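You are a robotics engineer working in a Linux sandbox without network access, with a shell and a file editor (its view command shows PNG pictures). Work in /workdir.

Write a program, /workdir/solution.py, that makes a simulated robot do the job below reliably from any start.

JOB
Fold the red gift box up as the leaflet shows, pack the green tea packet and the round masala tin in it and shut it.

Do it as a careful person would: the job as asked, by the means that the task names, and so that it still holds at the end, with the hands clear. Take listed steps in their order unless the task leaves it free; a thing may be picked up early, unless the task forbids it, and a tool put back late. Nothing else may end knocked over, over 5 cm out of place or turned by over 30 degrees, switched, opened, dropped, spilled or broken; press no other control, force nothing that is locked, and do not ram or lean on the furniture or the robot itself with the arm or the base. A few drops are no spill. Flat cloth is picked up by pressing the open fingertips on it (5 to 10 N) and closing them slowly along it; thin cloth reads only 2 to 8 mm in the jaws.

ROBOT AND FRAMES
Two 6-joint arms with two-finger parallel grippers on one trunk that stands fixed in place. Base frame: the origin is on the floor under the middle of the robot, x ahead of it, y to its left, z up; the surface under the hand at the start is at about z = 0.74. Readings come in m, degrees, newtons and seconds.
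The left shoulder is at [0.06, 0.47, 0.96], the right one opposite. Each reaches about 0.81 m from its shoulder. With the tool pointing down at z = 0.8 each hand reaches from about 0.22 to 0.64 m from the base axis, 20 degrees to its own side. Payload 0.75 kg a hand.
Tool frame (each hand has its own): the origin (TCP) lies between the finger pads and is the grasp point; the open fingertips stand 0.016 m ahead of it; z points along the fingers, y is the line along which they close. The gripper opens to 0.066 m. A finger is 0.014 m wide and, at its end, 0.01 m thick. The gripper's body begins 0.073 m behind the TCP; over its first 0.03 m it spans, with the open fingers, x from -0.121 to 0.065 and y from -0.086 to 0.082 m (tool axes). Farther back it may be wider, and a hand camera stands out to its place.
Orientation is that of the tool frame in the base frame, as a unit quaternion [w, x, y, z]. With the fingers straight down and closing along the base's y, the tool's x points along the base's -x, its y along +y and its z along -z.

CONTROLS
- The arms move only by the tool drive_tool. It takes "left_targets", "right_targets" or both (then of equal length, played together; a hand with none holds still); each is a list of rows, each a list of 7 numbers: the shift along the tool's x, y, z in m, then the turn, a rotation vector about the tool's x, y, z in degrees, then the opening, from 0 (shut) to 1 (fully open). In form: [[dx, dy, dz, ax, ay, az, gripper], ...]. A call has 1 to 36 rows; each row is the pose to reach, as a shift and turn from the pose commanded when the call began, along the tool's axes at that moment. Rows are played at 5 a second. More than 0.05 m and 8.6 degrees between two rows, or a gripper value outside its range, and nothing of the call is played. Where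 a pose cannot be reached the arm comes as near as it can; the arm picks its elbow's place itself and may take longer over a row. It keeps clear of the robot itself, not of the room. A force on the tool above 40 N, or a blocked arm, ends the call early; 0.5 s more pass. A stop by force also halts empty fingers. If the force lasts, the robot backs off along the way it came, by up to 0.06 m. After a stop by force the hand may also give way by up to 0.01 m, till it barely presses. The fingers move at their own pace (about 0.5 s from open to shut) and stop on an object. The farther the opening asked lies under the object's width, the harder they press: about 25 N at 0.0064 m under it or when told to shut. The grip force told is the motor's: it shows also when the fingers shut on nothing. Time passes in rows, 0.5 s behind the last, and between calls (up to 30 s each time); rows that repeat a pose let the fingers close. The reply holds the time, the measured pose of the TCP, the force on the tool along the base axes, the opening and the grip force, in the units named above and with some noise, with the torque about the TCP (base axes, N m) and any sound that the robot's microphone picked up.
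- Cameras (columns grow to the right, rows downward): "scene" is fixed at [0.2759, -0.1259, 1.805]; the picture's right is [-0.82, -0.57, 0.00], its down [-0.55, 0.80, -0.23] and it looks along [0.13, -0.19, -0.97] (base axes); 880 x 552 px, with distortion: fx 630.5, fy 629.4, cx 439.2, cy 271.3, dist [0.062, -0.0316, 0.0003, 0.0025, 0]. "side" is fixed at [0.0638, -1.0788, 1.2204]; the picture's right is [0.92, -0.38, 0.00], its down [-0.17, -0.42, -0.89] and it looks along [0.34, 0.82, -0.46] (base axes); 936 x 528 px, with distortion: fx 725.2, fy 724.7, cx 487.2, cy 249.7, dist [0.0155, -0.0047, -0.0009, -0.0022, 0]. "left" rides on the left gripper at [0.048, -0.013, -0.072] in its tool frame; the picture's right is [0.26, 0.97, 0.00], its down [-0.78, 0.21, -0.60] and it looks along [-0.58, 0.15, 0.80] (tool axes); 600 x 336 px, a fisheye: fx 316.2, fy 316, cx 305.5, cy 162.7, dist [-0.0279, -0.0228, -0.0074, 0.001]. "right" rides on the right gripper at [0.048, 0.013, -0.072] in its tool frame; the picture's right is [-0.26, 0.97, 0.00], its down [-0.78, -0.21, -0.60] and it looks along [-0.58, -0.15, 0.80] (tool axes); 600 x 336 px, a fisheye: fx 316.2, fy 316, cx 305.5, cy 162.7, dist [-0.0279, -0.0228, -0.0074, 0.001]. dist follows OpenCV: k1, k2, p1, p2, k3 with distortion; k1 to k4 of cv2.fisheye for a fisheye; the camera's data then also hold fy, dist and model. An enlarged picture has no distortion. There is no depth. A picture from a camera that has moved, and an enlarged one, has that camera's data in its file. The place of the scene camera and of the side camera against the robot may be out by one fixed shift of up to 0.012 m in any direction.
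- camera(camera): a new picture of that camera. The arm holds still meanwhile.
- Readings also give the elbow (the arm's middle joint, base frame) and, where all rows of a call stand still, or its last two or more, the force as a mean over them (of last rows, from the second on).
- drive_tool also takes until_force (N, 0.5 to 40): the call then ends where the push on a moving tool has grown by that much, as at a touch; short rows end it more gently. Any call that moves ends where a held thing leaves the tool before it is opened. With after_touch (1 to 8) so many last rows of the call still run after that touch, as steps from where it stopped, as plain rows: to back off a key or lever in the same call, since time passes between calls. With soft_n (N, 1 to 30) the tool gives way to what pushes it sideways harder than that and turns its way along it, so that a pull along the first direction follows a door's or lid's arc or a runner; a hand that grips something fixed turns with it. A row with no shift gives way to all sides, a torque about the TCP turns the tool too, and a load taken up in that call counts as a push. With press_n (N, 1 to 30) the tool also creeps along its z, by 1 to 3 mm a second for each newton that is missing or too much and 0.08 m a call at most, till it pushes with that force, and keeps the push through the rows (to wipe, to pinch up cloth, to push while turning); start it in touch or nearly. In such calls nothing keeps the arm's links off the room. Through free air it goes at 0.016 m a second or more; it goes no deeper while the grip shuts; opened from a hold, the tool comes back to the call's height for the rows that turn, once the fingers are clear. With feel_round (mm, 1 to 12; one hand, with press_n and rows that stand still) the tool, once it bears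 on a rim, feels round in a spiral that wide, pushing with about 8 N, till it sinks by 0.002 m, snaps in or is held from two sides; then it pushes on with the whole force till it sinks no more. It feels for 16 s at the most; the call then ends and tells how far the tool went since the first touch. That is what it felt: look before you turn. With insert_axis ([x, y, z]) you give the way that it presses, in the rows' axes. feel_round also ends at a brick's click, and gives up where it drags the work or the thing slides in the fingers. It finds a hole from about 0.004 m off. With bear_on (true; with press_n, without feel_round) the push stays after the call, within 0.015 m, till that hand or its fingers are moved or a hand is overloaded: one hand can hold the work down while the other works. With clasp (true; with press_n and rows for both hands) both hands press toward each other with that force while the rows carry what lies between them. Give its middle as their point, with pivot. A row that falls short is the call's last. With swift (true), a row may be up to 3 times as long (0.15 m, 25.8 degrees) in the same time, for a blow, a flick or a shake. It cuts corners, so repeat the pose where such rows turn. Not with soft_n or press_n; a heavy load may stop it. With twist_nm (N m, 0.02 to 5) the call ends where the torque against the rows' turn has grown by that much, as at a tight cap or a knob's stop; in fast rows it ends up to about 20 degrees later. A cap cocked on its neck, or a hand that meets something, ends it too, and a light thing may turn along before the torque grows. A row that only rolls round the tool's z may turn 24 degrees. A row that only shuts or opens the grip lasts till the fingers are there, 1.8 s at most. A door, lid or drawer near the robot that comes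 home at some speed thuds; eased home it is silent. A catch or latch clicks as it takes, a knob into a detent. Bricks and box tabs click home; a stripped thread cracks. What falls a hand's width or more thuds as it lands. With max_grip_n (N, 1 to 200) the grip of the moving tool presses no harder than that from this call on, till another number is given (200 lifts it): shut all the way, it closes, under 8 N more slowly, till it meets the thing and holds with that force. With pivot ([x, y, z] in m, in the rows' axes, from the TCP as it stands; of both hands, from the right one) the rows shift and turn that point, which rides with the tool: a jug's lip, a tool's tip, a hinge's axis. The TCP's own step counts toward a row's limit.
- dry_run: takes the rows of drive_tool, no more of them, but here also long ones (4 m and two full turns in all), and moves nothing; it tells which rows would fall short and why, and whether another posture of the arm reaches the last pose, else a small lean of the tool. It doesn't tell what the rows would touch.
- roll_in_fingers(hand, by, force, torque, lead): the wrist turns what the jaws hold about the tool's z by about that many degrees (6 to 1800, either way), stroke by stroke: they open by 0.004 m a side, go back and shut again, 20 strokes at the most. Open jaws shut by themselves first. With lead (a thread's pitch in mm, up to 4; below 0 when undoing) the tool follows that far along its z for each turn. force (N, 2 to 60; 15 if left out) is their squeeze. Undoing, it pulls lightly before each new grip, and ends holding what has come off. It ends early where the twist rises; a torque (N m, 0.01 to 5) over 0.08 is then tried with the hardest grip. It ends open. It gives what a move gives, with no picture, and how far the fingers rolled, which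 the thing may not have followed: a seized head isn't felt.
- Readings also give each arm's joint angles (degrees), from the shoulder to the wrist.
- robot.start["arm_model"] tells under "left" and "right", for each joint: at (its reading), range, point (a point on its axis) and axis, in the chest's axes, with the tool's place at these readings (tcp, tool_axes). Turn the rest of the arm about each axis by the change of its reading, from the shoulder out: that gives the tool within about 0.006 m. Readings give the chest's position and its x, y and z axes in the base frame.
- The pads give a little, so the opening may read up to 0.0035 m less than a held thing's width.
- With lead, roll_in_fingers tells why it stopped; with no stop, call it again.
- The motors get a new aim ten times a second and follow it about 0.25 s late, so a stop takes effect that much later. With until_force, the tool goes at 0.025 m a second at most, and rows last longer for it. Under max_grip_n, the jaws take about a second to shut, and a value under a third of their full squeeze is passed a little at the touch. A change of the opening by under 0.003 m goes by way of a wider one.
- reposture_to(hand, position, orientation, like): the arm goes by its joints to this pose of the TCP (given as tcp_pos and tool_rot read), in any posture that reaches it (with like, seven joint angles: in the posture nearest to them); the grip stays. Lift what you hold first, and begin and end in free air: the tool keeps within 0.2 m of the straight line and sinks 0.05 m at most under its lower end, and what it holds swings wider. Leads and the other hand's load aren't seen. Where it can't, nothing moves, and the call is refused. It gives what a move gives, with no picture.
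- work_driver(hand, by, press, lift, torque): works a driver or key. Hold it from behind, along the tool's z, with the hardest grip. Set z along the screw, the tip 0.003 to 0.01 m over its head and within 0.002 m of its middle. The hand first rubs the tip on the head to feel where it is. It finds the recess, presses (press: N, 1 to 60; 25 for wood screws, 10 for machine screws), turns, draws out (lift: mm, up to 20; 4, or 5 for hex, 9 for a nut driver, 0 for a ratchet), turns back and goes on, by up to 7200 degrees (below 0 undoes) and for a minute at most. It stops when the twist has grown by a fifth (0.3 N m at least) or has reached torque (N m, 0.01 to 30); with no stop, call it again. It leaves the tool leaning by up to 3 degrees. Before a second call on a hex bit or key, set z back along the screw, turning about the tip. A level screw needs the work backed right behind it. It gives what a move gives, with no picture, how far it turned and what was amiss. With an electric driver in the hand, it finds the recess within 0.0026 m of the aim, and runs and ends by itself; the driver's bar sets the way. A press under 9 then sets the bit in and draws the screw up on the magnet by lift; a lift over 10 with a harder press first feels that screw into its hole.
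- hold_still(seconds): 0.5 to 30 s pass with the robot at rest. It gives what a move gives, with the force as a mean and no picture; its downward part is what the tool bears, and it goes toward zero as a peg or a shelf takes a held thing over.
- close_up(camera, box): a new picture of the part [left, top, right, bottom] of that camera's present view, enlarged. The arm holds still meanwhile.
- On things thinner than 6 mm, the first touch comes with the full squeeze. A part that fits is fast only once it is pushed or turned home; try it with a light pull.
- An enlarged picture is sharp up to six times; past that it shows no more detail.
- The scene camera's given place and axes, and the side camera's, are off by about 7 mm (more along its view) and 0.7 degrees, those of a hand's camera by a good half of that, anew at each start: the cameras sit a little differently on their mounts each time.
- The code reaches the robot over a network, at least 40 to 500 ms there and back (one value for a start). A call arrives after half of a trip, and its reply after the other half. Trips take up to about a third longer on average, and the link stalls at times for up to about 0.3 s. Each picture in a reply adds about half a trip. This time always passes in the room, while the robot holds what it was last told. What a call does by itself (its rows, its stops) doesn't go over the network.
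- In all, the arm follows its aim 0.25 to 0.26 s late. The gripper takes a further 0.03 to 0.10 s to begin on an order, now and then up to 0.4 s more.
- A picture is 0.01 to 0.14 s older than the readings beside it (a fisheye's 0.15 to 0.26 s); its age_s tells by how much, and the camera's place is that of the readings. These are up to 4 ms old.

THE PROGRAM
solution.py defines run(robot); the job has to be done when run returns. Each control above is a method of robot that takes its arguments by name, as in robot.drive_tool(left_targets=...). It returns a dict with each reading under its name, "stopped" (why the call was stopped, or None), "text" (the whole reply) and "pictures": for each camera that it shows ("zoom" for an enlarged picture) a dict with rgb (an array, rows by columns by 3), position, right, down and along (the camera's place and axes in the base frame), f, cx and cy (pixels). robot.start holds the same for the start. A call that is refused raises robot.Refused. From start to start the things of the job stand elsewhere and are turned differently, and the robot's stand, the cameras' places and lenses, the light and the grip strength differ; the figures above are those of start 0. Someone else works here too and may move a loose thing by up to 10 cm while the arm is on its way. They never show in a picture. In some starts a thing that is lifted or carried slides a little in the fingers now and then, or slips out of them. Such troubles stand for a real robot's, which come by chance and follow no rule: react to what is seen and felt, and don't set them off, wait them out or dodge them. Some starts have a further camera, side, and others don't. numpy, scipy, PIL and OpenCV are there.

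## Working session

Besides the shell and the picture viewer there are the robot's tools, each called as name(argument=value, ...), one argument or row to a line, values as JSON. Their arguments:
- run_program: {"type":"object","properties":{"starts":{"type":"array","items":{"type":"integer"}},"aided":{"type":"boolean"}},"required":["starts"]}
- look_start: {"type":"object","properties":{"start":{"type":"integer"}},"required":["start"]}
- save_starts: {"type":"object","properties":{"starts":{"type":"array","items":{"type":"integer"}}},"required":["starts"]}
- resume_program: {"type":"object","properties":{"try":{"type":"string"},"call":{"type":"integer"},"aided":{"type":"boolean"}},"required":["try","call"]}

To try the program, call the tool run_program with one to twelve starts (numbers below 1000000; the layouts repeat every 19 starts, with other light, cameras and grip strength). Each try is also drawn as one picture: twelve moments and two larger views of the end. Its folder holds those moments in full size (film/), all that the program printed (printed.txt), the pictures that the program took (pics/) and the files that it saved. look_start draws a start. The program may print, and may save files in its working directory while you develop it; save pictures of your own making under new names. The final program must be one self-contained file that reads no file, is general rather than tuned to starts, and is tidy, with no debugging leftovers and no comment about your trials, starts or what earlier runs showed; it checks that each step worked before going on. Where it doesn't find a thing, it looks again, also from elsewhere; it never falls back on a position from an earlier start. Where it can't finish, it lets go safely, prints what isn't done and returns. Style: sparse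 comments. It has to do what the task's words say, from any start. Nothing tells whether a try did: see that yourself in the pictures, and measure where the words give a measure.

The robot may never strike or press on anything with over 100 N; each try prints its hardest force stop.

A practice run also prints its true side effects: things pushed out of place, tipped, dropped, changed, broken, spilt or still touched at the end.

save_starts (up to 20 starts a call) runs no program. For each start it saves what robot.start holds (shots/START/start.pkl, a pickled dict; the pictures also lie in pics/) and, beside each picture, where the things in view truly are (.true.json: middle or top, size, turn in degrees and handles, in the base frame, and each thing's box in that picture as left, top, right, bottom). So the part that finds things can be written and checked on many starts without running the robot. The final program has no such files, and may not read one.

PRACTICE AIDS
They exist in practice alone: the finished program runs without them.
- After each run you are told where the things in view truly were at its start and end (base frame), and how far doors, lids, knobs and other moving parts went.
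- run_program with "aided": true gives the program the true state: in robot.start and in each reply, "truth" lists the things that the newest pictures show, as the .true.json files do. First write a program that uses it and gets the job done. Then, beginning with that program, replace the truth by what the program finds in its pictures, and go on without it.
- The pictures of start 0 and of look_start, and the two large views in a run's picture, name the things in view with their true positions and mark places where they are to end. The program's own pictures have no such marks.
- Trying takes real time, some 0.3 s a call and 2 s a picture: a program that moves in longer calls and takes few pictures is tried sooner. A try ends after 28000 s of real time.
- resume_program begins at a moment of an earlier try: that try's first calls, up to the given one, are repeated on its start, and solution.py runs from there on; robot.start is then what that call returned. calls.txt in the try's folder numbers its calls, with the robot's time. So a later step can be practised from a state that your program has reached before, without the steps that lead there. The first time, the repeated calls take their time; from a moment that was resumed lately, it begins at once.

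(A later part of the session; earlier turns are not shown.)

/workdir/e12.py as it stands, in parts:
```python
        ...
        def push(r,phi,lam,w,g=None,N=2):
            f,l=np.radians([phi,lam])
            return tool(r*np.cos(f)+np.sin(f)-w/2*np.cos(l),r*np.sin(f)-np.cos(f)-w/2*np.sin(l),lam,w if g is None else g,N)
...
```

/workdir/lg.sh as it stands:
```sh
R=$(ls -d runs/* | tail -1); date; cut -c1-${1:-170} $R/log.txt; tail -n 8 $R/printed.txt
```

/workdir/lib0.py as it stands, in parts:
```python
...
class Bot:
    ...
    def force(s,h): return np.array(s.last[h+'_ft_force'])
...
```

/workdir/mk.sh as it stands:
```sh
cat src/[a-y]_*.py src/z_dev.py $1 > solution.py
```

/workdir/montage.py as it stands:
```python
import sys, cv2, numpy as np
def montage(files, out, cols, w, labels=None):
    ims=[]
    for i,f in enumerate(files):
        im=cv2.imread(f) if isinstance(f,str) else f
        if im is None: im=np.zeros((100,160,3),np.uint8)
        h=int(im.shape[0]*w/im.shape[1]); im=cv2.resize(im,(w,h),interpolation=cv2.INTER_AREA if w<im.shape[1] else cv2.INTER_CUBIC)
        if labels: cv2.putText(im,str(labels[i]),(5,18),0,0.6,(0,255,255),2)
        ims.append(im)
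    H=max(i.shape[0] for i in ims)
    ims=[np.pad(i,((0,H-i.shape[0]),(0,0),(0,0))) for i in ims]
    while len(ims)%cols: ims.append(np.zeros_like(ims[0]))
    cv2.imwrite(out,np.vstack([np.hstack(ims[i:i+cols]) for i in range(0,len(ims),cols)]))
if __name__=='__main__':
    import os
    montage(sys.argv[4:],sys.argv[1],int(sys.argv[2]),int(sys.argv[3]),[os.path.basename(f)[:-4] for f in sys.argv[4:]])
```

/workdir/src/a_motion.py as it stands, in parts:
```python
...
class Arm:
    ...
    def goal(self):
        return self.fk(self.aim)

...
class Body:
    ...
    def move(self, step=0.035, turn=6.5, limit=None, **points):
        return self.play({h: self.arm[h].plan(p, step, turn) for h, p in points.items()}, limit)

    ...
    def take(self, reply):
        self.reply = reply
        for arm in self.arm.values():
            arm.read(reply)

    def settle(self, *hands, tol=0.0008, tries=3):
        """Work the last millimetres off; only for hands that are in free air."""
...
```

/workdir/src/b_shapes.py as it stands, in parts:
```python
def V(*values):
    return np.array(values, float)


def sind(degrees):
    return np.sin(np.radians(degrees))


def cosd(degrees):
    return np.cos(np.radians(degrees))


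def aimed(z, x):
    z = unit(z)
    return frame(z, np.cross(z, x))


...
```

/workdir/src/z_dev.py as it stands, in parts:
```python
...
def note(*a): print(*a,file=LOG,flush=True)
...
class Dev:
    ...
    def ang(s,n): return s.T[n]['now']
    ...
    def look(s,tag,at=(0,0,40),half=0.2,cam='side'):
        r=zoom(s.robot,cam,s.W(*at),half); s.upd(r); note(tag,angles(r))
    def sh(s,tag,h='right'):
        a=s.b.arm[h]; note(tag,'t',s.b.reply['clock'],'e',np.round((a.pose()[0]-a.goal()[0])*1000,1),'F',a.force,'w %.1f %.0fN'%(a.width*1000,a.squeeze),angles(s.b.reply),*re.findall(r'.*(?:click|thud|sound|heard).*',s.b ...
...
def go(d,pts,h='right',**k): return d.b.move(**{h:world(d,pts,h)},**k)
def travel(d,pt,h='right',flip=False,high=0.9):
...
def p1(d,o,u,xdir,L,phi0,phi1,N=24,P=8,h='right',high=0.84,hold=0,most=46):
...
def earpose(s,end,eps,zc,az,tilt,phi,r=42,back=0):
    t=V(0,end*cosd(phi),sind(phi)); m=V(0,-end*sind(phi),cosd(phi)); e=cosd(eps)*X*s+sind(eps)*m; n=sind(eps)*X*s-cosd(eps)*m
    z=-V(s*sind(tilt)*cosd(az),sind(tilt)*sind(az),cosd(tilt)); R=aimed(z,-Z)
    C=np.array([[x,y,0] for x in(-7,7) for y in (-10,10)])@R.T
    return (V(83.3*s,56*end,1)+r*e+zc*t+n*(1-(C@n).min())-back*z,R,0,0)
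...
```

```bash
cd /workdir && sh lg.sh 220 | sed 's/lbe=-4 lfe=-[56] //'; tail -n 1 $(ls -d runs/* | tail -1)/calls.txt
```

```text
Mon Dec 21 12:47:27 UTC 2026
L 0 box [0.358, -0.144, 0.747] yaw -103.0 tilt 0
L behind box [0.358, -0.144, 0.747] yaw -103.0 tilt 0
behind t 208.5 e [-1.4 -0.2  0.2] F [-3.3 -2.3  4. ] w 0.3 26N box [0.358, -0.144, 0.747] yaw -103.0 tilt 0
20 t 210.5 e [ 0.7 -0.6  0.3] F [ 2.9 -1.5 -5.6] w 0.3 26N rbe=13 rfe=-5 box [0.358, -0.144, 0.747] yaw -103.0 tilt 0
55 t 212.1 e [ 2.2 -1.   1.1] F [ 4.9  0.1 -5.1] w 0.3 26N rbe=47 rfe=-5 box [0.358, -0.144, 0.748] yaw -103.0 tilt 1
90 t 213.6 e [ 1.4 -2.1 -0. ] F [-2.4 -3.3 -4.4] w 0.3 26N bw=84 rbe=87 rfe=-5 box [0.357, -0.144, 0.749] yaw -103.0 tilt 1
115 t 214.9 e [ 1.  -2.2 -1.3] F [-2.7 -3.4  3.1] w 0.3 26N bw=84 rbe=117 rfe=-5 box [0.357, -0.144, 0.747] yaw -103.0 tilt 0
137 t 216.2 e [-0.4 -1.9 -0.7] F [-2.9 -3.7  3.3] w 0.3 26N bw=84 fw=86 rbe=140 rfe=-5 box [0.357, -0.144, 0.747] yaw -103.0 tilt 0
held t 221.8 e [ 0.1 -0.6 -0.7] F [-2.  -2.1  2.6] w 0.3 26N bw=84 fw=86 rbe=141 rfe=-5 box [0.358, -0.144, 0.747] yaw -103.0 tilt 0
back 120 t 222.7 e [0.4 1.2 0.2] F [ 2.6  1.9 -4.6] w 0.3 26N bw=79 rbe=124 rfe=-5 box [0.358, -0.144, 0.747] yaw -103.0 tilt 0
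back 100 t 223.6 e [ 1.3  0.2 -0. ] F [ 2.1  2.3 -4.8] w 0.3 26N bw=78 rbe=102 rfe=-5 box [0.358, -0.144, 0.747] yaw -103.0 tilt 0
back 80 t 224.7 e [0.2 0.6 0.7] F [ 3.6  1.6 -5.7] w 0.3 26N bw=78 rbe=82 rfe=-5 box [0.358, -0.144, 0.747] yaw -103.0 tilt 0
back 60 t 225.8 e [-0.8  0.4 -1.1] F [-2.8  0.7  3.6] w 0.3 26N rbe=82 rfe=-5 box [0.358, -0.144, 0.747] yaw -103.0 tilt 0
free t 227.5 e [ 0.6 -0.5  0.9] F [ 3.  1. -5.] w 0.3 26N rbe=82 rfe=-5 box [0.358, -0.144, 0.747] yaw -103.0 tilt 0
over t 233.1 e [ 0.4 -0.9  0.3] F [0.3 0.1 1.5] w 0.3 26N fw=86 rbe=82 rfe=-5 box [0.358, -0.144, 0.747] yaw -103.0 tilt 0
behind t 234.4 e [ 0.2 -0.5 -1. ] F [ 0.5 -0.3  2.7] w 0.3 26N fw=86 rbe=82 rfe=-5 box [0.358, -0.144, 0.747] yaw -103.0 tilt 0
20 t 236.1 e [-2.3 -0.9 -0.8] F [-3.8 -2.4  1. ] w 0.3 26N fw=95 rbe=82 rfe=8 box [0.358, -0.144, 0.747] yaw -103.0 tilt 0
55 t 237.6 e [-3.3 -2.3 -2.7] F [-6.3 -4.2  1. ] w 0.3 26N fw=100 lbe=-4 lfe=-12 rbe=82 rfe=35 row=-6 box [0.361, -0.144, 0.75] yaw -102.0 tilt 2
90 t 239.1 e [-1.4 -3.9 -1.5] F [-3.1 -4.5  1.8] w 0.3 26N fw=91 lbe=-3 lfe=-5 rbe=82 rfe=78 box [0.366, -0.143, 0.75] yaw -100.0 tilt 2
115 t 240.5 e [-1.5 -3.3 -1.8] F [-4.2 -5.4  0.9] w 0.3 26N fw=92 lbe=-3 lfe=-5 rbe=82 rfe=120 box [0.367, -0.143, 0.749] yaw -100.0 tilt 2
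137 t 241.8 e [ 0.5 -2.2 -0.8] F [-3.8 -4.8  1.1] w 0.3 26N bw=78 fw=87 lbe=-3 lfe=-5 rbe=82 rfe=146 box [0.367, -0.143, 0.747] yaw -100.0 tilt 0
held t 247.5 e [ 1.1 -1.2 -0.8] F [-2.5 -4.1  1.1] w 0.3 26N bw=78 fw=86 lbe=-3 lfe=-5 rbe=82 rfe=146 box [0.367, -0.143, 0.747] yaw -100.0 tilt 0
free t 250.0 e [-0.5  0.5  0.6] F [-0.6 -0.6 -4.2] w 0.3 26N lbe=-3 lfe=-5 rbe=82 rfe=86 box [0.367, -0.143, 0.747] yaw -100.0 tilt 0
L ears lbe=-3 lfe=-5 rbe=82 rfe=86 box [0.367, -0.143, 0.747] yaw -100.0 tilt 0
settled [-0.09  0.04  0.    0.3   0.15 -0.68] t 256.7 e [-0.9  0.6 -0.1] F [-1.2 -0.7 -3.8] w 66.2 0N lbe=-3 lfe=-5 rbe=82 rfe=86 box [0.367, -0.143, 0.747] yaw -100.0 tilt 0
closed ['1.16', '1.07', '0.94', '0.21'] t 263.4 e [-1.  -0.9  0.8] F [ 1.9  2.8 17.6] w 60.6 5N lbe=-3 lfe=-5 rbe=82 rfe=86 box [0.366, -0.144, 0.747] yaw -100.0 tilt 0
lean 23 w 58 t 265.6 e [-0.7  1.7 -3.1] F [-3.6 -3.9 17.3] w 46.8 0N lbe=-3 lfe=-5 rbe=82 rfe=86 box [0.367, -0.144, 0.747] yaw -100.0 tilt 0
held t 270.3 e [-0.5  1.9 -3. ] F [-2.9 -4.7 16.4] w 46.5 0N lbe=-3 lfe=-5 rbe=82 rfe=86 box [0.367, -0.143, 0.747] yaw -100.0 tilt 0
away t 273.1 e [-0.6  0.3  0. ] F [-0.4 -2.  -3.9] w 65.5 0N lbe=-3 lfe=-5 rbe=82 rfe=86 box [0.367, -0.143, 0.747] yaw -100.0 tilt 0
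settled [-0.03  0.01  0.    0.09  0.05 -0.2 ] t 277.0 e [ 0.4 -0.1  0.4] F [-0.3  2.   2.9] w 65.5 0N lbe=-3 lfe=-5 rbe=82 rfe=86 box [0.367, -0.143, 0.747] yaw -100.0 tilt 0
closed ['1.41', '0.84', '0.86', '0.52'] t 283.1 e [-0.1 -0.2  1.1] F [ 2.3  1.4 10. ] w 58.0 6N lbe=-3 lfe=-5 rbe=82 rfe=86 box [0.367, -0.144, 0.747] yaw -100.0 tilt 0
lean 26 w 57 t 285.2 e [-0.5 -3.7 -1.1] F [-8.1 -9.5 25.7] w 56.5 6N lbe=-3 lfe=-5 rbe=82 rfe=86 riw=18 rwt=11 box [0.367, -0.144, 0.747] yaw -100.0 tilt 0
held t 289.9 e [-0.1 -3.4 -1.1] F [-7.3 -9.9 25.3] w 56.3 5N lbe=-3 lfe=-5 rbe=82 rfe=86 riw=19 rwt=10 box [0.367, -0.143, 0.747] yaw -100.0 tilt 0
away t 292.6 e [-0.3  0.2  0.4] F [-0.4 -0.7 -3.9] w 66.0 0N lbe=-3 lfe=-5 rbe=82 rfe=86 riw=5 box [0.367, -0.143, 0.747] yaw -100.0 tilt 0
L lifted lbe=-3 lfe=-5 rbe=82 rfe=86 riw=5 box [0.367, -0.143, 0.747] yaw -100.0 tilt 0
170 292.8 s camera
```

```bash
cd /workdir
cat >> src/z_dev.py <<'EOF'
def rollpose(s,o,bend,g,h=8,y=-12,bx=None):
    e=lambda a: V(cosd(a),sind(a)); psi=o+bend
    c=V(86,1)+57.9*e(o)+4.8*e(o+max(bend*.28,bend-100)); n=e(psi-90)
    if psi<=90: q=c+56.6*e(psi)+n+V(10,-h)
    elif psi<=180: q=c+(56.6-h)*e(psi)+n+V(10,0)
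    else: q=c+(46.6-h)*e(psi)+n
    if bx is not None: g=min(bx-q[0],66)
    return (V(s*(q[0]+g/2),y,q[1]),aimed(-Z,Y),g,0)
EOF
cat > e28.py <<'EOF'
def run(robot):
    d=Dev(robot,('right',)); b=d.b; a=d.r
    d.look('0',(0,0,60),.3,cam='scene')
    n='right inner wall'
    p1(d,V(148.7,0,2),X,Y,56.6,5,50,N=14,high=.7,hold=4,most=24); d.look('lifted',(60,0,30),.25)
    P=lambda o,bend,g=50,**k: rollpose(1,o,bend,g,h=7,**k)
    p,R,g,_=P(0,9); p[2]=3
    travel(d,(p+V(10,0,40),R,g,0),high=.8); go(d,[(p+V(10,0,8),R,g,0)]); b.settle('right'); go(d,[(p+V(8,0,0),R,g,0),(p,R,g,0)],step=.003); d.sh('at edge')
    go(d,[(p+V(-3,0,0),R,g,0),(p+V(-5,0,4),R,g,0),P(10,28),P(20,33),P(32,36),P(48,39)],step=.004); d.sh('48 39')
    for o,be,bx in ((62,42,None),(73,48,None),(79,60,None),(82,75,None),(84,88,None),(86,98,None),(86,110,None),(87,122,None),(88,135,95),(89,150,90),(90,165,88),(90,180,87)):
        go(d,[P(o,be,bx=bx)]*2,step=.004); d.sh('%d %d'%(o,be))
        if be in (88,122): d.look('',(0,0,40),.3)
        if a.force[2]>22: break
    b.take(robot.hold_still(seconds=3)); d.sh('held'); d.look('',(60,0,40),.15)
    robot.camera(camera='left')
EOF
sh mk.sh e28.py
```

```text
(no output)
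```

resume_program(
  try="037_start16",
  call=170,
  aided=true,
)

```text
start 16: the program ran to its end; ended at 357 s after 42 calls; force stops 0; side effects: tea mailer right side is still touched; tea mailer right inner is still touched; tea mailer left side is still touched; picture: runs/038_start16/film.png
truly, at the start (base frame, m): red gift box middle [0.384, -0.132, 0.747], turned -90.0 degrees; green tea packet middle [0.448, 0.246, 0.754], turned 20.0 degrees; red gift box inside top [0.388, -0.132, 0.748], turned -90.0 degrees; round masala tin middle [0.346, 0.259, 0.754], turned 31.0 degrees; red gift box front wall middle [0.299, -0.132, 0.747], turned to 0.0 degrees (shut 90.0, open 0.0); red gift box right front ear middle [0.301, -0.24, 0.747], turned to -0.0 degrees (shut 90.0, open 0.0); red gift box left front ear middle [0.301, -0.024, 0.747], turned to -0.0 degrees (shut 90.0, open 0.0); red gift box left inner wall middle [0.384, 0.045, 0.747], turned to -0.0 degrees (shut 90.0, open 0.0); red gift box right outer wall middle [0.384, -0.247, 0.747], turned to 0.0 degrees (shut 90.0, open 0.0); red gift box left outer wall middle [0.384, -0.017, 0.747], turned to 0.0 degrees (shut 90.0, open 0.0); grey work board middle [0.457, -0.132, 0.743], turned -90.0 degrees; red gift box back wall middle [0.469, -0.132, 0.747], turned to -0.0 degrees (shut 90.0, open 0.0); red gift box left wall top middle [0.384, 0.014, 0.747], turned to -0.0 degrees (shut 90.0, open 0.0); red gift box right wall top middle [0.384, -0.278, 0.747], turned to -0.0 degrees (shut 90.0, open 0.0); red gift box right back ear middle [0.467, -0.24, 0.747], turned to 0.0 degrees (shut 90.0, open 0.0); red gift box left back ear middle [0.467, -0.024, 0.747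], turned to 0.0 degrees (shut 90.0, open 0.0)
truly, at the end (base frame, m): red gift box middle [0.371, -0.144, 0.747], turned -98.0 degrees; green tea packet middle [0.448, 0.246, 0.754], turned 20.0 degrees; red gift box inside top [0.375, -0.144, 0.748], turned -98.0 degrees; round masala tin middle [0.346, 0.259, 0.754], turned 31.0 degrees; red gift box right inner wall middle [0.359, -0.224, 0.779], turned to 124.1 degrees (shut 90.0, open 0.0); red gift box right outer wall middle [0.359, -0.228, 0.776], turned to 90.4 degrees (shut 90.0, open 0.0); red gift box left outer wall middle [0.388, -0.03, 0.747], turned to -0.0 degrees (shut 90.0, open 0.0); red gift box right wall top middle [0.359, -0.226, 0.806], turned to 55.2 degrees (shut 90.0, open 0.0); red gift box right front ear middle [0.324, -0.221, 0.778], turned to 90.0 degrees (shut 90.0, open 0.0); red gift box left wall top middle [0.393, 0.001, 0.747], turned to 0.6 degrees (shut 90.0, open 0.0); red gift box right back ear middle [0.394, -0.231, 0.778], turned to 90.0 degrees (shut 90.0, open 0.0); red gift box left inner wall middle [0.397, 0.032, 0.747], turned to 0.0 degrees (shut 90.0, open 0.0); red gift box left back ear middle [0.448, -0.046, 0.774], turned to -3.1 degrees (shut 90.0, open 0.0); red gift box left front ear middle [0.325, -0.028, 0.774], turned to -5.5 degrees (shut 90.0, open 0.0); red gift box front wall middle [0.312, -0.135, 0.775], turned to 81.3 degrees (shut 90.0, open 0.0); red gift box back wall middle [0.431, -0.152, 0.776], turned to 81.5 degrees (shut 90.0, open 0.0)
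truly, parts that move: red gift box front wall turns from 90 (shut) to 0 (open) degrees: 0 at the start, 0 to 100.4 on the way, 81.3 at the end; red gift box right front ear turns from 90 (shut) to 0 (open) degrees: -0 at the start, -5.2 to 148.4 on the way, 90 at the end; red gift box left front ear turns from 90 (shut) to 0 (open) degrees: -0 at the start, -11.7 to -0 on the way, -5.5 at the end; red gift box left inner wall turns from 90 (shut) to 0 (open) degrees: -0 at the start, -0 to 0.1 on the way, 0 at the end; red gift box right outer wall turns from 90 (shut) to 0 (open) degrees: 0 at the start, -7.6 to 93.7 on the way, 90.4 at the end; red gift box left outer wall turns from 90 (shut) to 0 (open) degrees: 0 at the start, -0.1 to 2 on the way, -0 at the end; red gift box back wall turns from 90 (shut) to 0 (open) degrees: -0 at the start, -0 to 84.5 on the way, 81.5 at the end; red gift box left wall top turns from 90 (shut) to 0 (open) degrees: -0 at the start, -0 to 0.7 on the way, 0.6 at the end
```

```bash
cd /workdir && sh lg.sh 220 | sed 's/lbe=-[0-9] lfe=-[56] //'; tail -n 1 $(ls -d runs/* | tail -1)/calls.txt
```

```text
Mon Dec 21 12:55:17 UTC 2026
0 rbe=82 rfe=87 riw=5 box [0.369, -0.143, 0.747] yaw -99.0 tilt 0
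settled [-0.14  0.14  0.    0.    0.    0.  ] t 299.9 e [-0.3 -0.1  0. ] F [ 4.   3.5 -5.1] w 65.8 0N rbe=82 rfe=87 riw=5 box [0.369, -0.143, 0.747] yaw -99.0 tilt 0
closed [] t 303.3 e [-0.9 -1.3  0. ] F [-5.9 -4.7 20.3] w 59.7 9N rbe=82 rfe=87 riw=5 box [0.369, -0.143, 0.747] yaw -99.0 tilt 0
lean 28 w 58 t 305.9 e [-0.1 -1.3  0. ] F [-4.2 -5.6 17. ] w 57.7 7N rbe=83 rfe=87 riw=25 rwt=11 box [0.369, -0.143, 0.747] yaw -99.0 tilt 0
held t 310.6 e [ 0.7 -1.1  0.1] F [-3.9 -5.7 16.3] w 57.7 7N rbe=83 rfe=87 riw=27 rwt=9 box [0.369, -0.143, 0.747] yaw -99.0 tilt 0
away t 313.4 e [ 0.4 -1.2 -0.2] F [ 0.6 -0.4 -3.5] w 66.0 0N rbe=82 rfe=87 riw=10 box [0.369, -0.143, 0.747] yaw -99.0 tilt 0
lifted rbe=82 rfe=87 riw=10 box [0.369, -0.143, 0.747] yaw -99.0 tilt 0
at edge t 322.5 e [-0.7  1.2 -0.7] F [-3.8 -3.3  2.6] w 49.7 0N bw=78 fw=78 riw=10 box [0.369, -0.143, 0.747] yaw -99.0 tilt 0
48 39 t 330.2 e [-0.7 -0.1 -0.6] F [-4.5 -4.  -0.5] w 49.8 0N rbe=82 rfe=87 riw=26 row=48 rwt=12 box [0.37, -0.143, 0.748] yaw -99.0 tilt 1
62 42 t 332.7 e [-0.4  0.8 -0.9] F [-4.6 -5.1  1.2] w 49.8 0N rbe=84 rfe=87 riw=23 row=67 rwt=10 box [0.37, -0.143, 0.747] yaw -99.0 tilt 0
73 48 t 335.0 e [ 0.1  2.2 -0.2] F [-3.8 -4.7  1.3] w 49.8 0N rbe=88 rfe=88 riw=22 row=83 rwt=8 box [0.37, -0.143, 0.747] yaw -99.0 tilt 0
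79 60 t 337.1 e [0.7 2.8 0.4] F [-1.7 -2.3  1.5] w 49.8 0N rbe=98 rfe=98 riw=26 row=92 rwt=12 box [0.37, -0.143, 0.747] yaw -99.0 tilt 0
82 75 t 339.0 e [0.2 0.8 0.5] F [-4.  -4.3  2.5] w 49.8 0N fw=78 rbe=100 rfe=100 riw=37 row=92 rwt=22 box [0.37, -0.143, 0.747] yaw -99.0 tilt 0
84 88 t 340.7 e [0.2 1.1 0.6] F [-3.2 -5.7  1.9] w 49.8 0N fw=78 rbe=103 rfe=103 riw=41 row=93 rwt=36 box [0.37, -0.143, 0.747] yaw -99.0 tilt 0
 fw=78 rbe=103 rfe=103 riw=41 row=93 rwt=36 box [0.37, -0.143, 0.747] yaw -99.0 tilt 0
86 98 t 342.5 e [0.1 2.  1.1] F [-4.1 -5.5  2.1] w 49.8 0N fw=78 rbe=107 rfe=107 riw=40 row=94 rwt=48 box [0.37, -0.143, 0.747] yaw -99.0 tilt 0
86 110 t 344.0 e [-0.4  1.9  0.5] F [-0.5 -0.6  4. ] w 49.8 0N fw=78 rbe=100 rfe=100 riw=48 row=92 rwt=56 box [0.37, -0.143, 0.747] yaw -99.0 tilt 0
87 122 t 345.5 e [0.3 3.2 1.6] F [0.4 1.3 3.6] w 49.9 0N bw=78 fw=78 rbe=98 rfe=98 riw=65 row=92 rwt=52 box [0.37, -0.143, 0.747] yaw -99.0 tilt 0
 bw=78 fw=78 rbe=98 rfe=98 riw=65 row=92 rwt=52 box [0.37, -0.143, 0.747] yaw -99.0 tilt 0
88 135 t 347.2 e [0.7 3.  1.9] F [0.8 0.  3.1] w 39.0 0N bw=78 fw=78 rbe=89 rfe=89 riw=81 row=88 rwt=49 box [0.37, -0.143, 0.747] yaw -99.0 tilt 0
89 150 t 348.8 e [1.2 3.5 2. ] F [0.7 0.8 3.1] w 31.0 0N bw=78 fw=78 rbe=92 rfe=92 riw=102 row=90 rwt=40 box [0.37, -0.143, 0.747] yaw -99.0 tilt 0
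90 165 t 350.6 e [1.  1.8 6.5] F [-1.8 -2.5 17.4] w 20.1 13N bw=78 fw=79 rbe=91 rfe=91 riw=114 row=90 rwt=41 box [0.37, -0.143, 0.747] yaw -99.0 tilt 0
  HALT stopped in row 3 (right hand): the held thing left the tool; the commanded pose is now the measured one []
90 180 t 352.6 e [0. 0. 0.] F [0.2 0.9 1.4] w 14.2 8N bw=80 fw=80 rbe=90 rfe=90 riw=117 row=90 rwt=49 box [0.37, -0.144, 0.747] yaw -99.0 tilt 0
held t 356.3 e [ 0.5 -2.7  0.1] F [-0.2 -0.8  1. ] w 8.3 5N bw=81 fw=81 rbe=90 rfe=90 riw=120 row=90 rwt=55 box [0.371, -0.144, 0.747] yaw -98.0 tilt 0
 bw=81 fw=81 rbe=90 rfe=90 riw=120 row=90 rwt=54 box [0.371, -0.144, 0.747] yaw -98.0 tilt 0
212 356.8 s camera
```

```bash
cd /workdir && R=$(ls -d runs/* | tail -1); python3 montage.py v/m.png 2 800 $(ls $R/pics/*zoom.png | tail -3) $(ls $R/pics/*left.png | tail -1)
```

```text
(no output)
```

View /workdir/v/m.png

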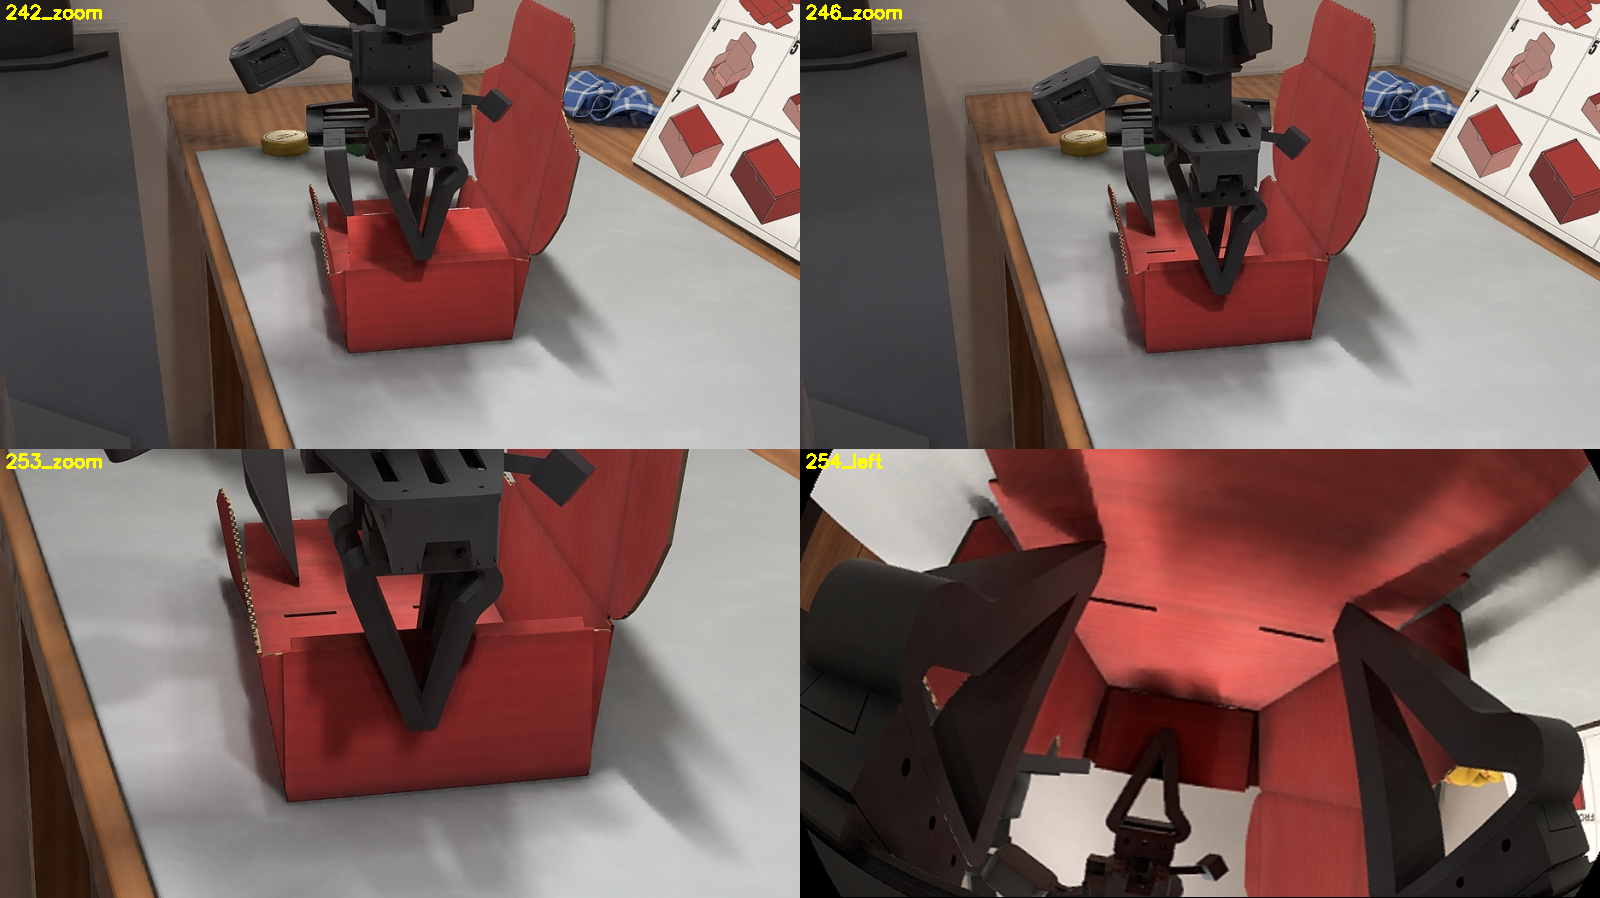

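```bash
cd /workdir && cat > e29.py <<'EOF'
def run(robot):
    d=Dev(robot,('right',)); b=d.b; a=d.r
    d.look('0',(0,0,40),.3)
    p,R=a.goal()
    b.move(right=[(p,R,0.0)]*5,limit=200); d.sh('shut')
    for k in range(3):
        b.take(robot.hold_still(seconds=3)); d.sh('held')
    for N in (8,16,24):
        b.move(right=[(p,R,0.0,-N*Z)]*6); d.sh('press %d'%N)
    b.move(right=[(p,R,0.0,0*Z)]*3)
    d.look('1',(60,0,40),.2)
    b.move(right=[(p,R,.012)]*4); d.sh('open 12')
    b.move(right=[(p,R,.02)]*4); d.sh('open 20')
EOF
sh mk.sh e29.py
```

```text
(no output)
```

resume_program(
  try="038_start16",
  call=212,
  aided=true,
)

```text
start 16: the program ran to its end; ended at 387 s after 14 calls; force stops 0; side effects: tea mailer right side is still touched; tea mailer right inner is still touched; tea mailer left side is still touched; picture: runs/039_start16/film.png
truly, at the start (base frame, m): red gift box middle [0.384, -0.132, 0.747], turned -90.0 degrees; green tea packet middle [0.448, 0.246, 0.754], turned 20.0 degrees; red gift box inside top [0.388, -0.132, 0.748], turned -90.0 degrees; round masala tin middle [0.346, 0.259, 0.754], turned 31.0 degrees; red gift box front wall middle [0.299, -0.132, 0.747], turned to 0.0 degrees (shut 90.0, open 0.0); red gift box right front ear middle [0.301, -0.24, 0.747], turned to -0.0 degrees (shut 90.0, open 0.0); red gift box left front ear middle [0.301, -0.024, 0.747], turned to -0.0 degrees (shut 90.0, open 0.0); red gift box left inner wall middle [0.384, 0.045, 0.747], turned to -0.0 degrees (shut 90.0, open 0.0); red gift box right outer wall middle [0.384, -0.247, 0.747], turned to 0.0 degrees (shut 90.0, open 0.0); red gift box left outer wall middle [0.384, -0.017, 0.747], turned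 to 0.0 degrees (shut 90.0, open 0.0); grey work board middle [0.457, -0.132, 0.743], turned -90.0 degrees; red gift box back wall middle [0.469, -0.132, 0.747], turned to -0.0 degrees (shut 90.0, open 0.0); red gift box left wall top middle [0.384, 0.014, 0.747], turned to -0.0 degrees (shut 90.0, open 0.0); red gift box right wall top middle [0.384, -0.278, 0.747], turned to -0.0 degrees (shut 90.0, open 0.0); red gift box right back ear middle [0.467, -0.24, 0.747], turned to 0.0 degrees (shut 90.0, open 0.0); red gift box left back ear middle [0.467, -0.024, 0.747], turned to 0.0 degrees (shut 90.0, open 0.0)
truly, at the end (base frame, m): red gift box middle [0.371, -0.15, 0.747], turned -99.0 degrees; green tea packet middle [0.448, 0.246, 0.754], turned 20.0 degrees; red gift box inside top [0.375, -0.151, 0.748], turned -99.0 degrees; round masala tin middle [0.346, 0.259, 0.754], turned 31.0 degrees; red gift box right inner wall middle [0.359, -0.222, 0.782], turned to 115.7 degrees (shut 90.0, open 0.0); red gift box right outer wall middle [0.357, -0.235, 0.776], turned to 89.5 degrees (shut 90.0, open 0.0); red gift box left outer wall middle [0.388, -0.036, 0.747], turned to 0.1 degrees (shut 90.0, open 0.0); red gift box right front ear middle [0.323, -0.227, 0.777], turned to 89.4 degrees (shut 90.0, open 0.0); red gift box left wall top middle [0.393, -0.005, 0.747], turned to 0.9 degrees (shut 90.0, open 0.0); red gift box right wall top middle [0.358, -0.234, 0.807], turned to 45.1 degrees (shut 90.0, open 0.0); red gift box right back ear middle [0.393, -0.238, 0.777], turned to 89.4 degrees (shut 90.0, open 0.0); red gift box left inner wall middle [0.398, 0.025, 0.748], turned to 0.4 degrees (shut 90.0, open 0.0); red gift box left back ear middle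 [0.448, -0.053, 0.774], turned to -3.1 degrees (shut 90.0, open 0.0); red gift box left front ear middle [0.326, -0.034, 0.774], turned to -5.5 degrees (shut 90.0, open 0.0); red gift box front wall middle [0.312, -0.141, 0.775], turned to 82.3 degrees (shut 90.0, open 0.0); red gift box back wall middle [0.43, -0.159, 0.776], turned to 82.3 degrees (shut 90.0, open 0.0)
truly, parts that move: red gift box front wall turns from 90 (shut) to 0 (open) degrees: 0 at the start, 0 to 82.3 on the way, 82.3 at the end; red gift box right front ear turns from 90 (shut) to 0 (open) degrees: -0 at the start, -0 to 106.3 on the way, 89.4 at the end; red gift box left front ear turns from 90 (shut) to 0 (open) degrees: -0 at the start, -5.6 to -0 on the way, -5.5 at the end; red gift box left inner wall turns from 90 (shut) to 0 (open) degrees: -0 at the start, -0 to 0.4 on the way, 0.4 at the end; red gift box right outer wall turns from 90 (shut) to 0 (open) degrees: 0 at the start, -0.1 to 93.6 on the way, 89.5 at the end; red gift box left outer wall turns from 90 (shut) to 0 (open) degrees: 0 at the start, -2.4 to 0.4 on the way, 0.1 at the end; red gift box back wall turns from 90 (shut) to 0 (open) degrees: -0 at the start, -0 to 82.3 on the way, 82.3 at the end; red gift box left wall top turns from 90 (shut) to 0 (open) degrees: -0 at the start, -0 to 1.7 on the way, 0.9 at the end
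```

```bash
cd /workdir && sh lg.sh 220 | sed 's/lbe=-[0-9] lfe=-[56] //'; tail -n 1 $(ls -d runs/* | tail -1)/calls.txt
```

```text
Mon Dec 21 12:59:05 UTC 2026
0 bw=82 fw=82 rbe=90 rfe=90 riw=123 row=90 rwt=57 box [0.371, -0.143, 0.747] yaw -99.0 tilt 0
shut t 359.6 e [-0.  -0.3 -0.6] F [ 2.7  1.7 -4.6] w 5.2 33N bw=82 fw=82 rbe=90 rfe=90 riw=123 row=90 rwt=57 box [0.371, -0.143, 0.747] yaw -99.0 tilt 0
held t 363.3 e [ 0.2 -0.5 -0.2] F [ 1.7  1.  -5.5] w 5.2 33N bw=82 fw=82 rbe=90 rfe=90 riw=123 row=90 rwt=56 box [0.371, -0.143, 0.748] yaw -99.0 tilt 0
held t 366.9 e [ 0.3 -0.5  0.1] F [ 2.   0.6 -6. ] w 5.2 33N bw=82 fw=82 rbe=90 rfe=90 riw=123 row=90 rwt=56 box [0.371, -0.143, 0.748] yaw -99.0 tilt 0
held t 370.6 e [ 0.4 -0.6  0.4] F [ 0.6  1.3 -4.3] w 5.2 33N bw=82 fw=82 low=-2 rbe=90 rfe=90 riw=124 row=90 rwt=56 box [0.371, -0.143, 0.749] yaw -99.0 tilt 0
press 8 t 372.6 e [ 0.1 -0.6  0.4] F [ 0.6  0.7 -1.3] w 5.2 33N bw=82 fw=82 low=-2 rbe=90 rfe=90 riw=124 row=90 rwt=56 box [0.371, -0.143, 0.749] yaw -99.0 tilt 0
press 16 t 374.5 e [-1.  -1.1 -0.5] F [0.9 0.9 1.5] w 5.1 33N bw=82 fw=82 rbe=90 rfe=90 riw=124 row=90 rwt=56 box [0.371, -0.144, 0.748] yaw -99.0 tilt 0
press 24 t 376.4 e [-1.1 -1.3 -0.8] F [ 1.   0.6 12.4] w 5.1 33N bw=82 fw=82 rbe=90 rfe=90 riw=124 row=90 rwt=56 box [0.371, -0.144, 0.748] yaw -99.0 tilt 0
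1 bw=82 fw=82 rbe=90 rfe=90 riw=124 row=90 rwt=56 box [0.371, -0.144, 0.748] yaw -99.0 tilt 0
open 12 t 384.7 e [-1.1 -1.  -0.5] F [ 0.2 -0.6  0.3] w 12.9 1N bw=82 fw=82 rbe=90 rfe=90 riw=122 row=90 rwt=48 box [0.371, -0.147, 0.747] yaw -100.0 tilt 0
open 20 t 387.3 e [-0.8 -0.9 -0.6] F [0.8 0.3 0.2] w 19.6 1N bw=82 fw=82 rbe=89 rfe=89 riw=116 row=90 rwt=45 box [0.371, -0.15, 0.747] yaw -99.0 tilt 0
226 387.3 s drive_tool
```

```bash
cd /workdir && cat > e30.py <<'EOF'
def run(robot):
    d=Dev(robot,('right',)); b=d.b; a=d.r
    b.move(left=[(None,None,None,-6*Z),(None,None,None,-14*Z),(None,None,None,-14*Z)])
    d.look('0',(0,0,40),.3)
    R=aimed(-Z,Y); P=lambda z,g,N=0: (V(84-max(g-7,0)/2,-12,z),R,g,N)
    for lim in (5,9):
        go(d,[P(36,18)]*2,limit=200); d.sh('up')
        go(d,[P(33,12),P(32,7)]+[P(32,0)]*5,limit=lim); d.sh('shut %d'%lim)
        for z in (27,22,17):
            go(d,[P(z,0,2*lim)]*3,step=.002); d.sh('down %d'%z)
            if 'click' in b.reply['text']: note(b.reply['text'][-300:])
        b.take(robot.hold_still(seconds=2)); d.sh('held')
        go(d,[P(20,9,0),P(20,12),P(20,12),P(20,12)],limit=200); d.sh('open 12')
    d.look('1',(60,0,40),.2)
EOF
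sh mk.sh e30.py
```

```text
(no output)
```

resume_program(
  try="039_start16",
  call=226,
  aided=true,
)

```text
start 16: the program ran to its end; ended at 417 s after 19 calls; force stops 0; side effects: tea mailer right side is still touched; tea mailer right inner is still touched; tea mailer left side is still touched; picture: runs/040_start16/film.png
truly, at the start (base frame, m): red gift box middle [0.384, -0.132, 0.747], turned -90.0 degrees; green tea packet middle [0.448, 0.246, 0.754], turned 20.0 degrees; red gift box inside top [0.388, -0.132, 0.748], turned -90.0 degrees; round masala tin middle [0.346, 0.259, 0.754], turned 31.0 degrees; red gift box front wall middle [0.299, -0.132, 0.747], turned to 0.0 degrees (shut 90.0, open 0.0); red gift box right front ear middle [0.301, -0.24, 0.747], turned to -0.0 degrees (shut 90.0, open 0.0); red gift box left front ear middle [0.301, -0.024, 0.747], turned to -0.0 degrees (shut 90.0, open 0.0); red gift box left inner wall middle [0.384, 0.045, 0.747], turned to -0.0 degrees (shut 90.0, open 0.0); red gift box right outer wall middle [0.384, -0.247, 0.747], turned to 0.0 degrees (shut 90.0, open 0.0); red gift box left outer wall middle [0.384, -0.017, 0.747], turned to 0.0 degrees (shut 90.0, open 0.0); grey work board middle [0.457, -0.132, 0.743], turned -90.0 degrees; red gift box back wall middle [0.469, -0.132, 0.747], turned to -0.0 degrees (shut 90.0, open 0.0); red gift box left wall top middle [0.384, 0.014, 0.747], turned to -0.0 degrees (shut 90.0, open 0.0); red gift box right wall top middle [0.384, -0.278, 0.747], turned to -0.0 degrees (shut 90.0, open 0.0); red gift box right back ear middle [0.467, -0.24, 0.747], turned to 0.0 degrees (shut 90.0, open 0.0); red gift box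 left back ear middle [0.467, -0.024, 0.747], turned to 0.0 degrees (shut 90.0, open 0.0)
truly, at the end (base frame, m): red gift box middle [0.369, -0.15, 0.75], turned -99.0 degrees; green tea packet middle [0.448, 0.246, 0.754], turned 20.0 degrees; red gift box inside top [0.373, -0.151, 0.751], turned -99.0 degrees; round masala tin middle [0.346, 0.259, 0.754], turned 31.0 degrees; red gift box right outer wall middle [0.356, -0.234, 0.782], turned to 90.1 degrees (shut 90.0, open 0.0); red gift box right inner wall middle [0.358, -0.227, 0.785], turned to 121.4 degrees (shut 90.0, open 0.0); red gift box right front ear middle [0.322, -0.227, 0.783], turned to 89.6 degrees (shut 90.0, open 0.0); red gift box left wall top middle [0.392, -0.006, 0.747], turned to 1.1 degrees (shut 90.0, open 0.0); red gift box left outer wall middle [0.387, -0.037, 0.747], turned to 1.9 degrees (shut 90.0, open 0.0); red gift box right wall top middle [0.357, -0.231, 0.812], turned to 52.4 degrees (shut 90.0, open 0.0); red gift box right back ear middle [0.391, -0.237, 0.783], turned to 89.6 degrees (shut 90.0, open 0.0); red gift box left inner wall middle [0.397, 0.025, 0.748], turned to 0.3 degrees (shut 90.0, open 0.0); red gift box left back ear middle [0.446, -0.052, 0.773], turned to -3.1 degrees (shut 90.0, open 0.0); red gift box left front ear middle [0.325, -0.033, 0.773], turned to -5.4 degrees (shut 90.0, open 0.0); red gift box front wall middle [0.311, -0.14, 0.778], turned to 82.6 degrees (shut 90.0, open 0.0); red gift box back wall middle [0.429, -0.159, 0.779], turned to 82.6 degrees (shut 90.0, open 0.0)
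truly, parts that move: red gift box front wall turns from 90 (shut) to 0 (open) degrees: 0 at the start, 0 to 82.6 on the way, 82.6 at the end; red gift box right front ear turns from 90 (shut) to 0 (open) degrees: -0 at the start, -0 to 90.2 on the way, 89.6 at the end; red gift box left front ear turns from 90 (shut) to 0 (open) degrees: -0 at the start, -5.5 to -0 on the way, -5.4 at the end; red gift box left inner wall turns from 90 (shut) to 0 (open) degrees: -0 at the start, -0 to 0.4 on the way, 0.3 at the end; red gift box right outer wall turns from 90 (shut) to 0 (open) degrees: 0 at the start, 0 to 90.4 on the way, 90.1 at the end; red gift box left outer wall turns from 90 (shut) to 0 (open) degrees: 0 at the start, -2.4 to 1.9 on the way, 1.9 at the end; red gift box back wall turns from 90 (shut) to 0 (open) degrees: -0 at the start, -0 to 82.6 on the way, 82.6 at the end; red gift box left wall top turns from 90 (shut) to 0 (open) degrees: -0 at the start, -0 to 1.6 on the way, 1.1 at the end
```

```bash
cd /workdir && sh lg.sh 220 | sed 's/lbe=-[0-9] lfe=-[56] //'; tail -n 1 $(ls -d runs/* | tail -1)/calls.txt
```

```text
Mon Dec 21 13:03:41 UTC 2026
0 bw=82 fw=82 rbe=90 rfe=90 riw=117 row=90 rwt=46 box [0.37, -0.15, 0.747] yaw -99.0 tilt 0
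up t 391.6 e [-1.4  0.7  0.2] F [-1.5  0.6 -4. ] w 18.4 0N bw=82 fw=82 rbe=89 rfe=89 riw=115 row=89 rwt=43 box [0.37, -0.15, 0.749] yaw -99.0 tilt 1
shut 5 t 394.0 e [-0.7  0.4  0.4] F [ 0.5  2.  -4.2] w 5.9 7N fw=82 rbe=90 rfe=90 riw=125 row=90 rwt=54 box [0.371, -0.149, 0.747] yaw -99.0 tilt 0
down 27 t 395.7 e [-1.3  0.2 -1.7] F [ 0.1  2.2 10.4] w 6.2 6N bw=82 fw=82 rbe=90 rfe=90 riw=123 row=90 rwt=56 box [0.37, -0.149, 0.747] yaw -99.0 tilt 0
down 22 t 397.4 e [-1.2  0.2 -1.3] F [-0.1  1.9  9.9] w 6.2 7N bw=82 fw=82 rbe=90 rfe=90 riw=123 row=90 rwt=57 box [0.37, -0.149, 0.747] yaw -99.0 tilt 0
down 17 t 399.1 e [-1.  -0.1 -1. ] F [ 1.9  2.1 10.5] w 6.3 6N bw=82 fw=82 rbe=90 rfe=90 riw=123 row=90 rwt=57 box [0.37, -0.149, 0.747] yaw -99.0 tilt 0
held t 401.8 e [-1.1 -0.1 -1.3] F [1.2 2.9 9.1] w 6.2 6N bw=82 fw=82 rbe=90 rfe=90 riw=123 row=90 rwt=57 box [0.37, -0.149, 0.747] yaw -99.0 tilt 0
open 12 t 403.8 e [-2.   0.5 -0.9] F [-3.4 -3.4  0.4] w 12.6 0N bw=82 fw=82 rbe=90 rfe=90 riw=123 row=90 rwt=50 box [0.37, -0.149, 0.749] yaw -99.0 tilt 1
up t 404.9 e [-0.1  1.2  1.9] F [0.6 0.6 0.2] w 18.4 0N fw=82 rbe=89 rfe=89 riw=114 row=89 rwt=42 box [0.37, -0.149, 0.749] yaw -99.0 tilt 1
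shut 9 t 407.5 e [0.9 0.8 2.1] F [ 4.1  4.5 -0.1] w 5.4 11N fw=82 rbe=90 rfe=90 riw=126 row=90 rwt=53 box [0.37, -0.149, 0.747] yaw -99.0 tilt 0
down 27 t 409.2 e [-0.1  0.1 -2.9] F [ 2.6  3.  15. ] w 6.0 10N bw=82 fw=83 rbe=90 rfe=90 riw=122 row=90 rwt=58 box [0.37, -0.149, 0.747] yaw -99.0 tilt 0
down 22 t 411.0 e [-0.5  0.2 -2.3] F [ 1.4  3.7 14.5] w 6.0 10N bw=83 fw=83 rbe=90 rfe=90 riw=121 row=90 rwt=58 box [0.37, -0.149, 0.747] yaw -99.0 tilt 0
down 17 t 412.7 e [-0.8  0.3 -3.1] F [ 2.3  2.7 15.7] w 6.1 10N bw=83 fw=83 rbe=90 rfe=90 riw=120 row=90 rwt=59 box [0.37, -0.149, 0.747] yaw -99.0 tilt 0
held t 415.4 e [-0.9  0.3 -3.5] F [ 2.4  3.1 14.5] w 5.9 10N bw=83 fw=83 rbe=90 rfe=90 riw=120 row=90 rwt=60 box [0.37, -0.149, 0.747] yaw -99.0 tilt 0
open 12 t 416.9 e [-3.5 -0.5 -3.6] F [-1.6 -1.6 -0.3] w 11.7 1N bw=83 fw=83 rbe=90 rfe=90 riw=121 row=90 rwt=52 box [0.369, -0.15, 0.75] yaw -99.0 tilt 2
1 bw=83 fw=83 rbe=90 rfe=90 riw=121 row=90 rwt=52 box [0.369, -0.15, 0.75] yaw -99.0 tilt 2
245 417.0 s close_up
```

```bash
cd /workdir
cat >> src/z_dev.py <<'EOF'
def pinchear(s,end,eps,phi,g,t0=30,e0=36,up=0,N=0,sg=1):
    t=V(0,end*cosd(phi),sind(phi)); m=V(0,-end*sind(phi),cosd(phi)); e=cosd(eps)*X*s+sind(eps)*m
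    return (V(83.3*s,56*end,1)+e0*e+(t0+up)*t,aimed(-t,sg*e),g,N)
def repin(d,h='left',N=14): d.b.move(**{h:[(None,None,None,-N/2*Z),(None,None,None,-N*Z),(None,None,None,-N*Z)]})
EOF
cat > e31.py <<'EOF'
def run(robot):
    d=Dev(robot,('right',)); b=d.b; a=d.r
    d.look('0',(0,0,60),.3,cam='scene')
    P=lambda eps,zc,r=42,back=0: earpose(1,1,eps,zc,-15,54,81,r=r,back=back)
    travel(d,P(-18,20,back=45),flip=True,high=.9); b.settle('right',tol=.002); go(d,[P(-18,16)],step=.02); d.sh('behind')
    go(d,[P(e,z,r) for e,z,r in ((0,17,40),(20,17,40),(38,18,40),(55,18,40),(72,19,40),(90,19,40),(115,18,41),(137,17,43))],step=.008); d.sh(137)
    b.take(robot.hold_still(seconds=5)); d.sh('held')
    for e,z in ((120,14),(100,12),(85,11),(60,11)): go(d,[P(e,z)],step=.008); d.sh('back %d'%e)
    go(d,[P(60,11,back=70)],step=.015); d.sh('free')
    F=lambda eps,g,phi=84,**k: pinchear(1,-1,eps,phi,g,**k)
    travel(d,F(-4,30,86,up=40)); d.sh('over'); b.settle('right',tol=.002); go(d,[F(-4,30,86)],step=.015); d.sh('around')
    go(d,[F(-4,g,86) for g in (15,0,0,0)]); d.sh('shut')
    for e in (45,90,135): go(d,[F(x,0) for x in (e-30,e-15,e)]); d.sh(e)
    b.take(robot.hold_still(seconds=5)); d.sh('held')
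    go(d,[F(120,0),F(105,0),F(90,0,86),F(82,0,88),F(82,0,88)]); d.sh('88')
    go(d,[F(82,g,88) for g in (8,16,24,24)]+[F(82,24,88,up=40)]); d.sh('free'); d.look('ears',(0,0,40),.3)
    n='right inner wall'
    for k in range(3):
        p1(d,V(148.7,0,2),X,Y,56.6,d.ang(n)+d.ang('right wall top'),32 if d.ang(n)<4 else 50,N=24 if d.ang(n)<4 else 14,high=.7,hold=4,most=24)
        if d.ang(n)>7: break
    P=lambda o,bend,g=50,**k: rollpose(1,o,bend,g,h=7,**k)
    p,R,g,_=P(0,9); p[2]=3
    travel(d,(p+V(10,0,40),R,g,0),high=.8); go(d,[(p+V(10,0,8),R,g,0)]); b.settle('right'); go(d,[(p+V(8,0,0),R,g,0),(p,R,g,0)],step=.003); d.look('at edge',(0,0,40),.3)
    go(d,[(p+V(-3,0,0),R,g,0),(p+V(-5,0,4),R,g,0),P(10,28),P(20,33),P(32,36),P(48,39)],step=.004); d.sh('48 39')
    for o,be,bx in ((62,42,None),(73,48,None),(79,60,None),(82,75,None),(84,88,None),(86,98,None),(86,110,None),(87,122,None),(88,135,95),(89,150,90),(90,165,88),(90,180,87)):
        ok=go(d,[P(o,be,bx=bx)]*2,step=.004); d.sh('%d %d'%(o,be))
        if be in (88,): d.look('',(0,0,40),.3)
        if a.force[2]>25: break
    b.take(robot.hold_still(seconds=2)); d.sh('held'); d.look('',(0,0,40),.3)
EOF
sh mk.sh e31.py
```

```text
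(no output)
```

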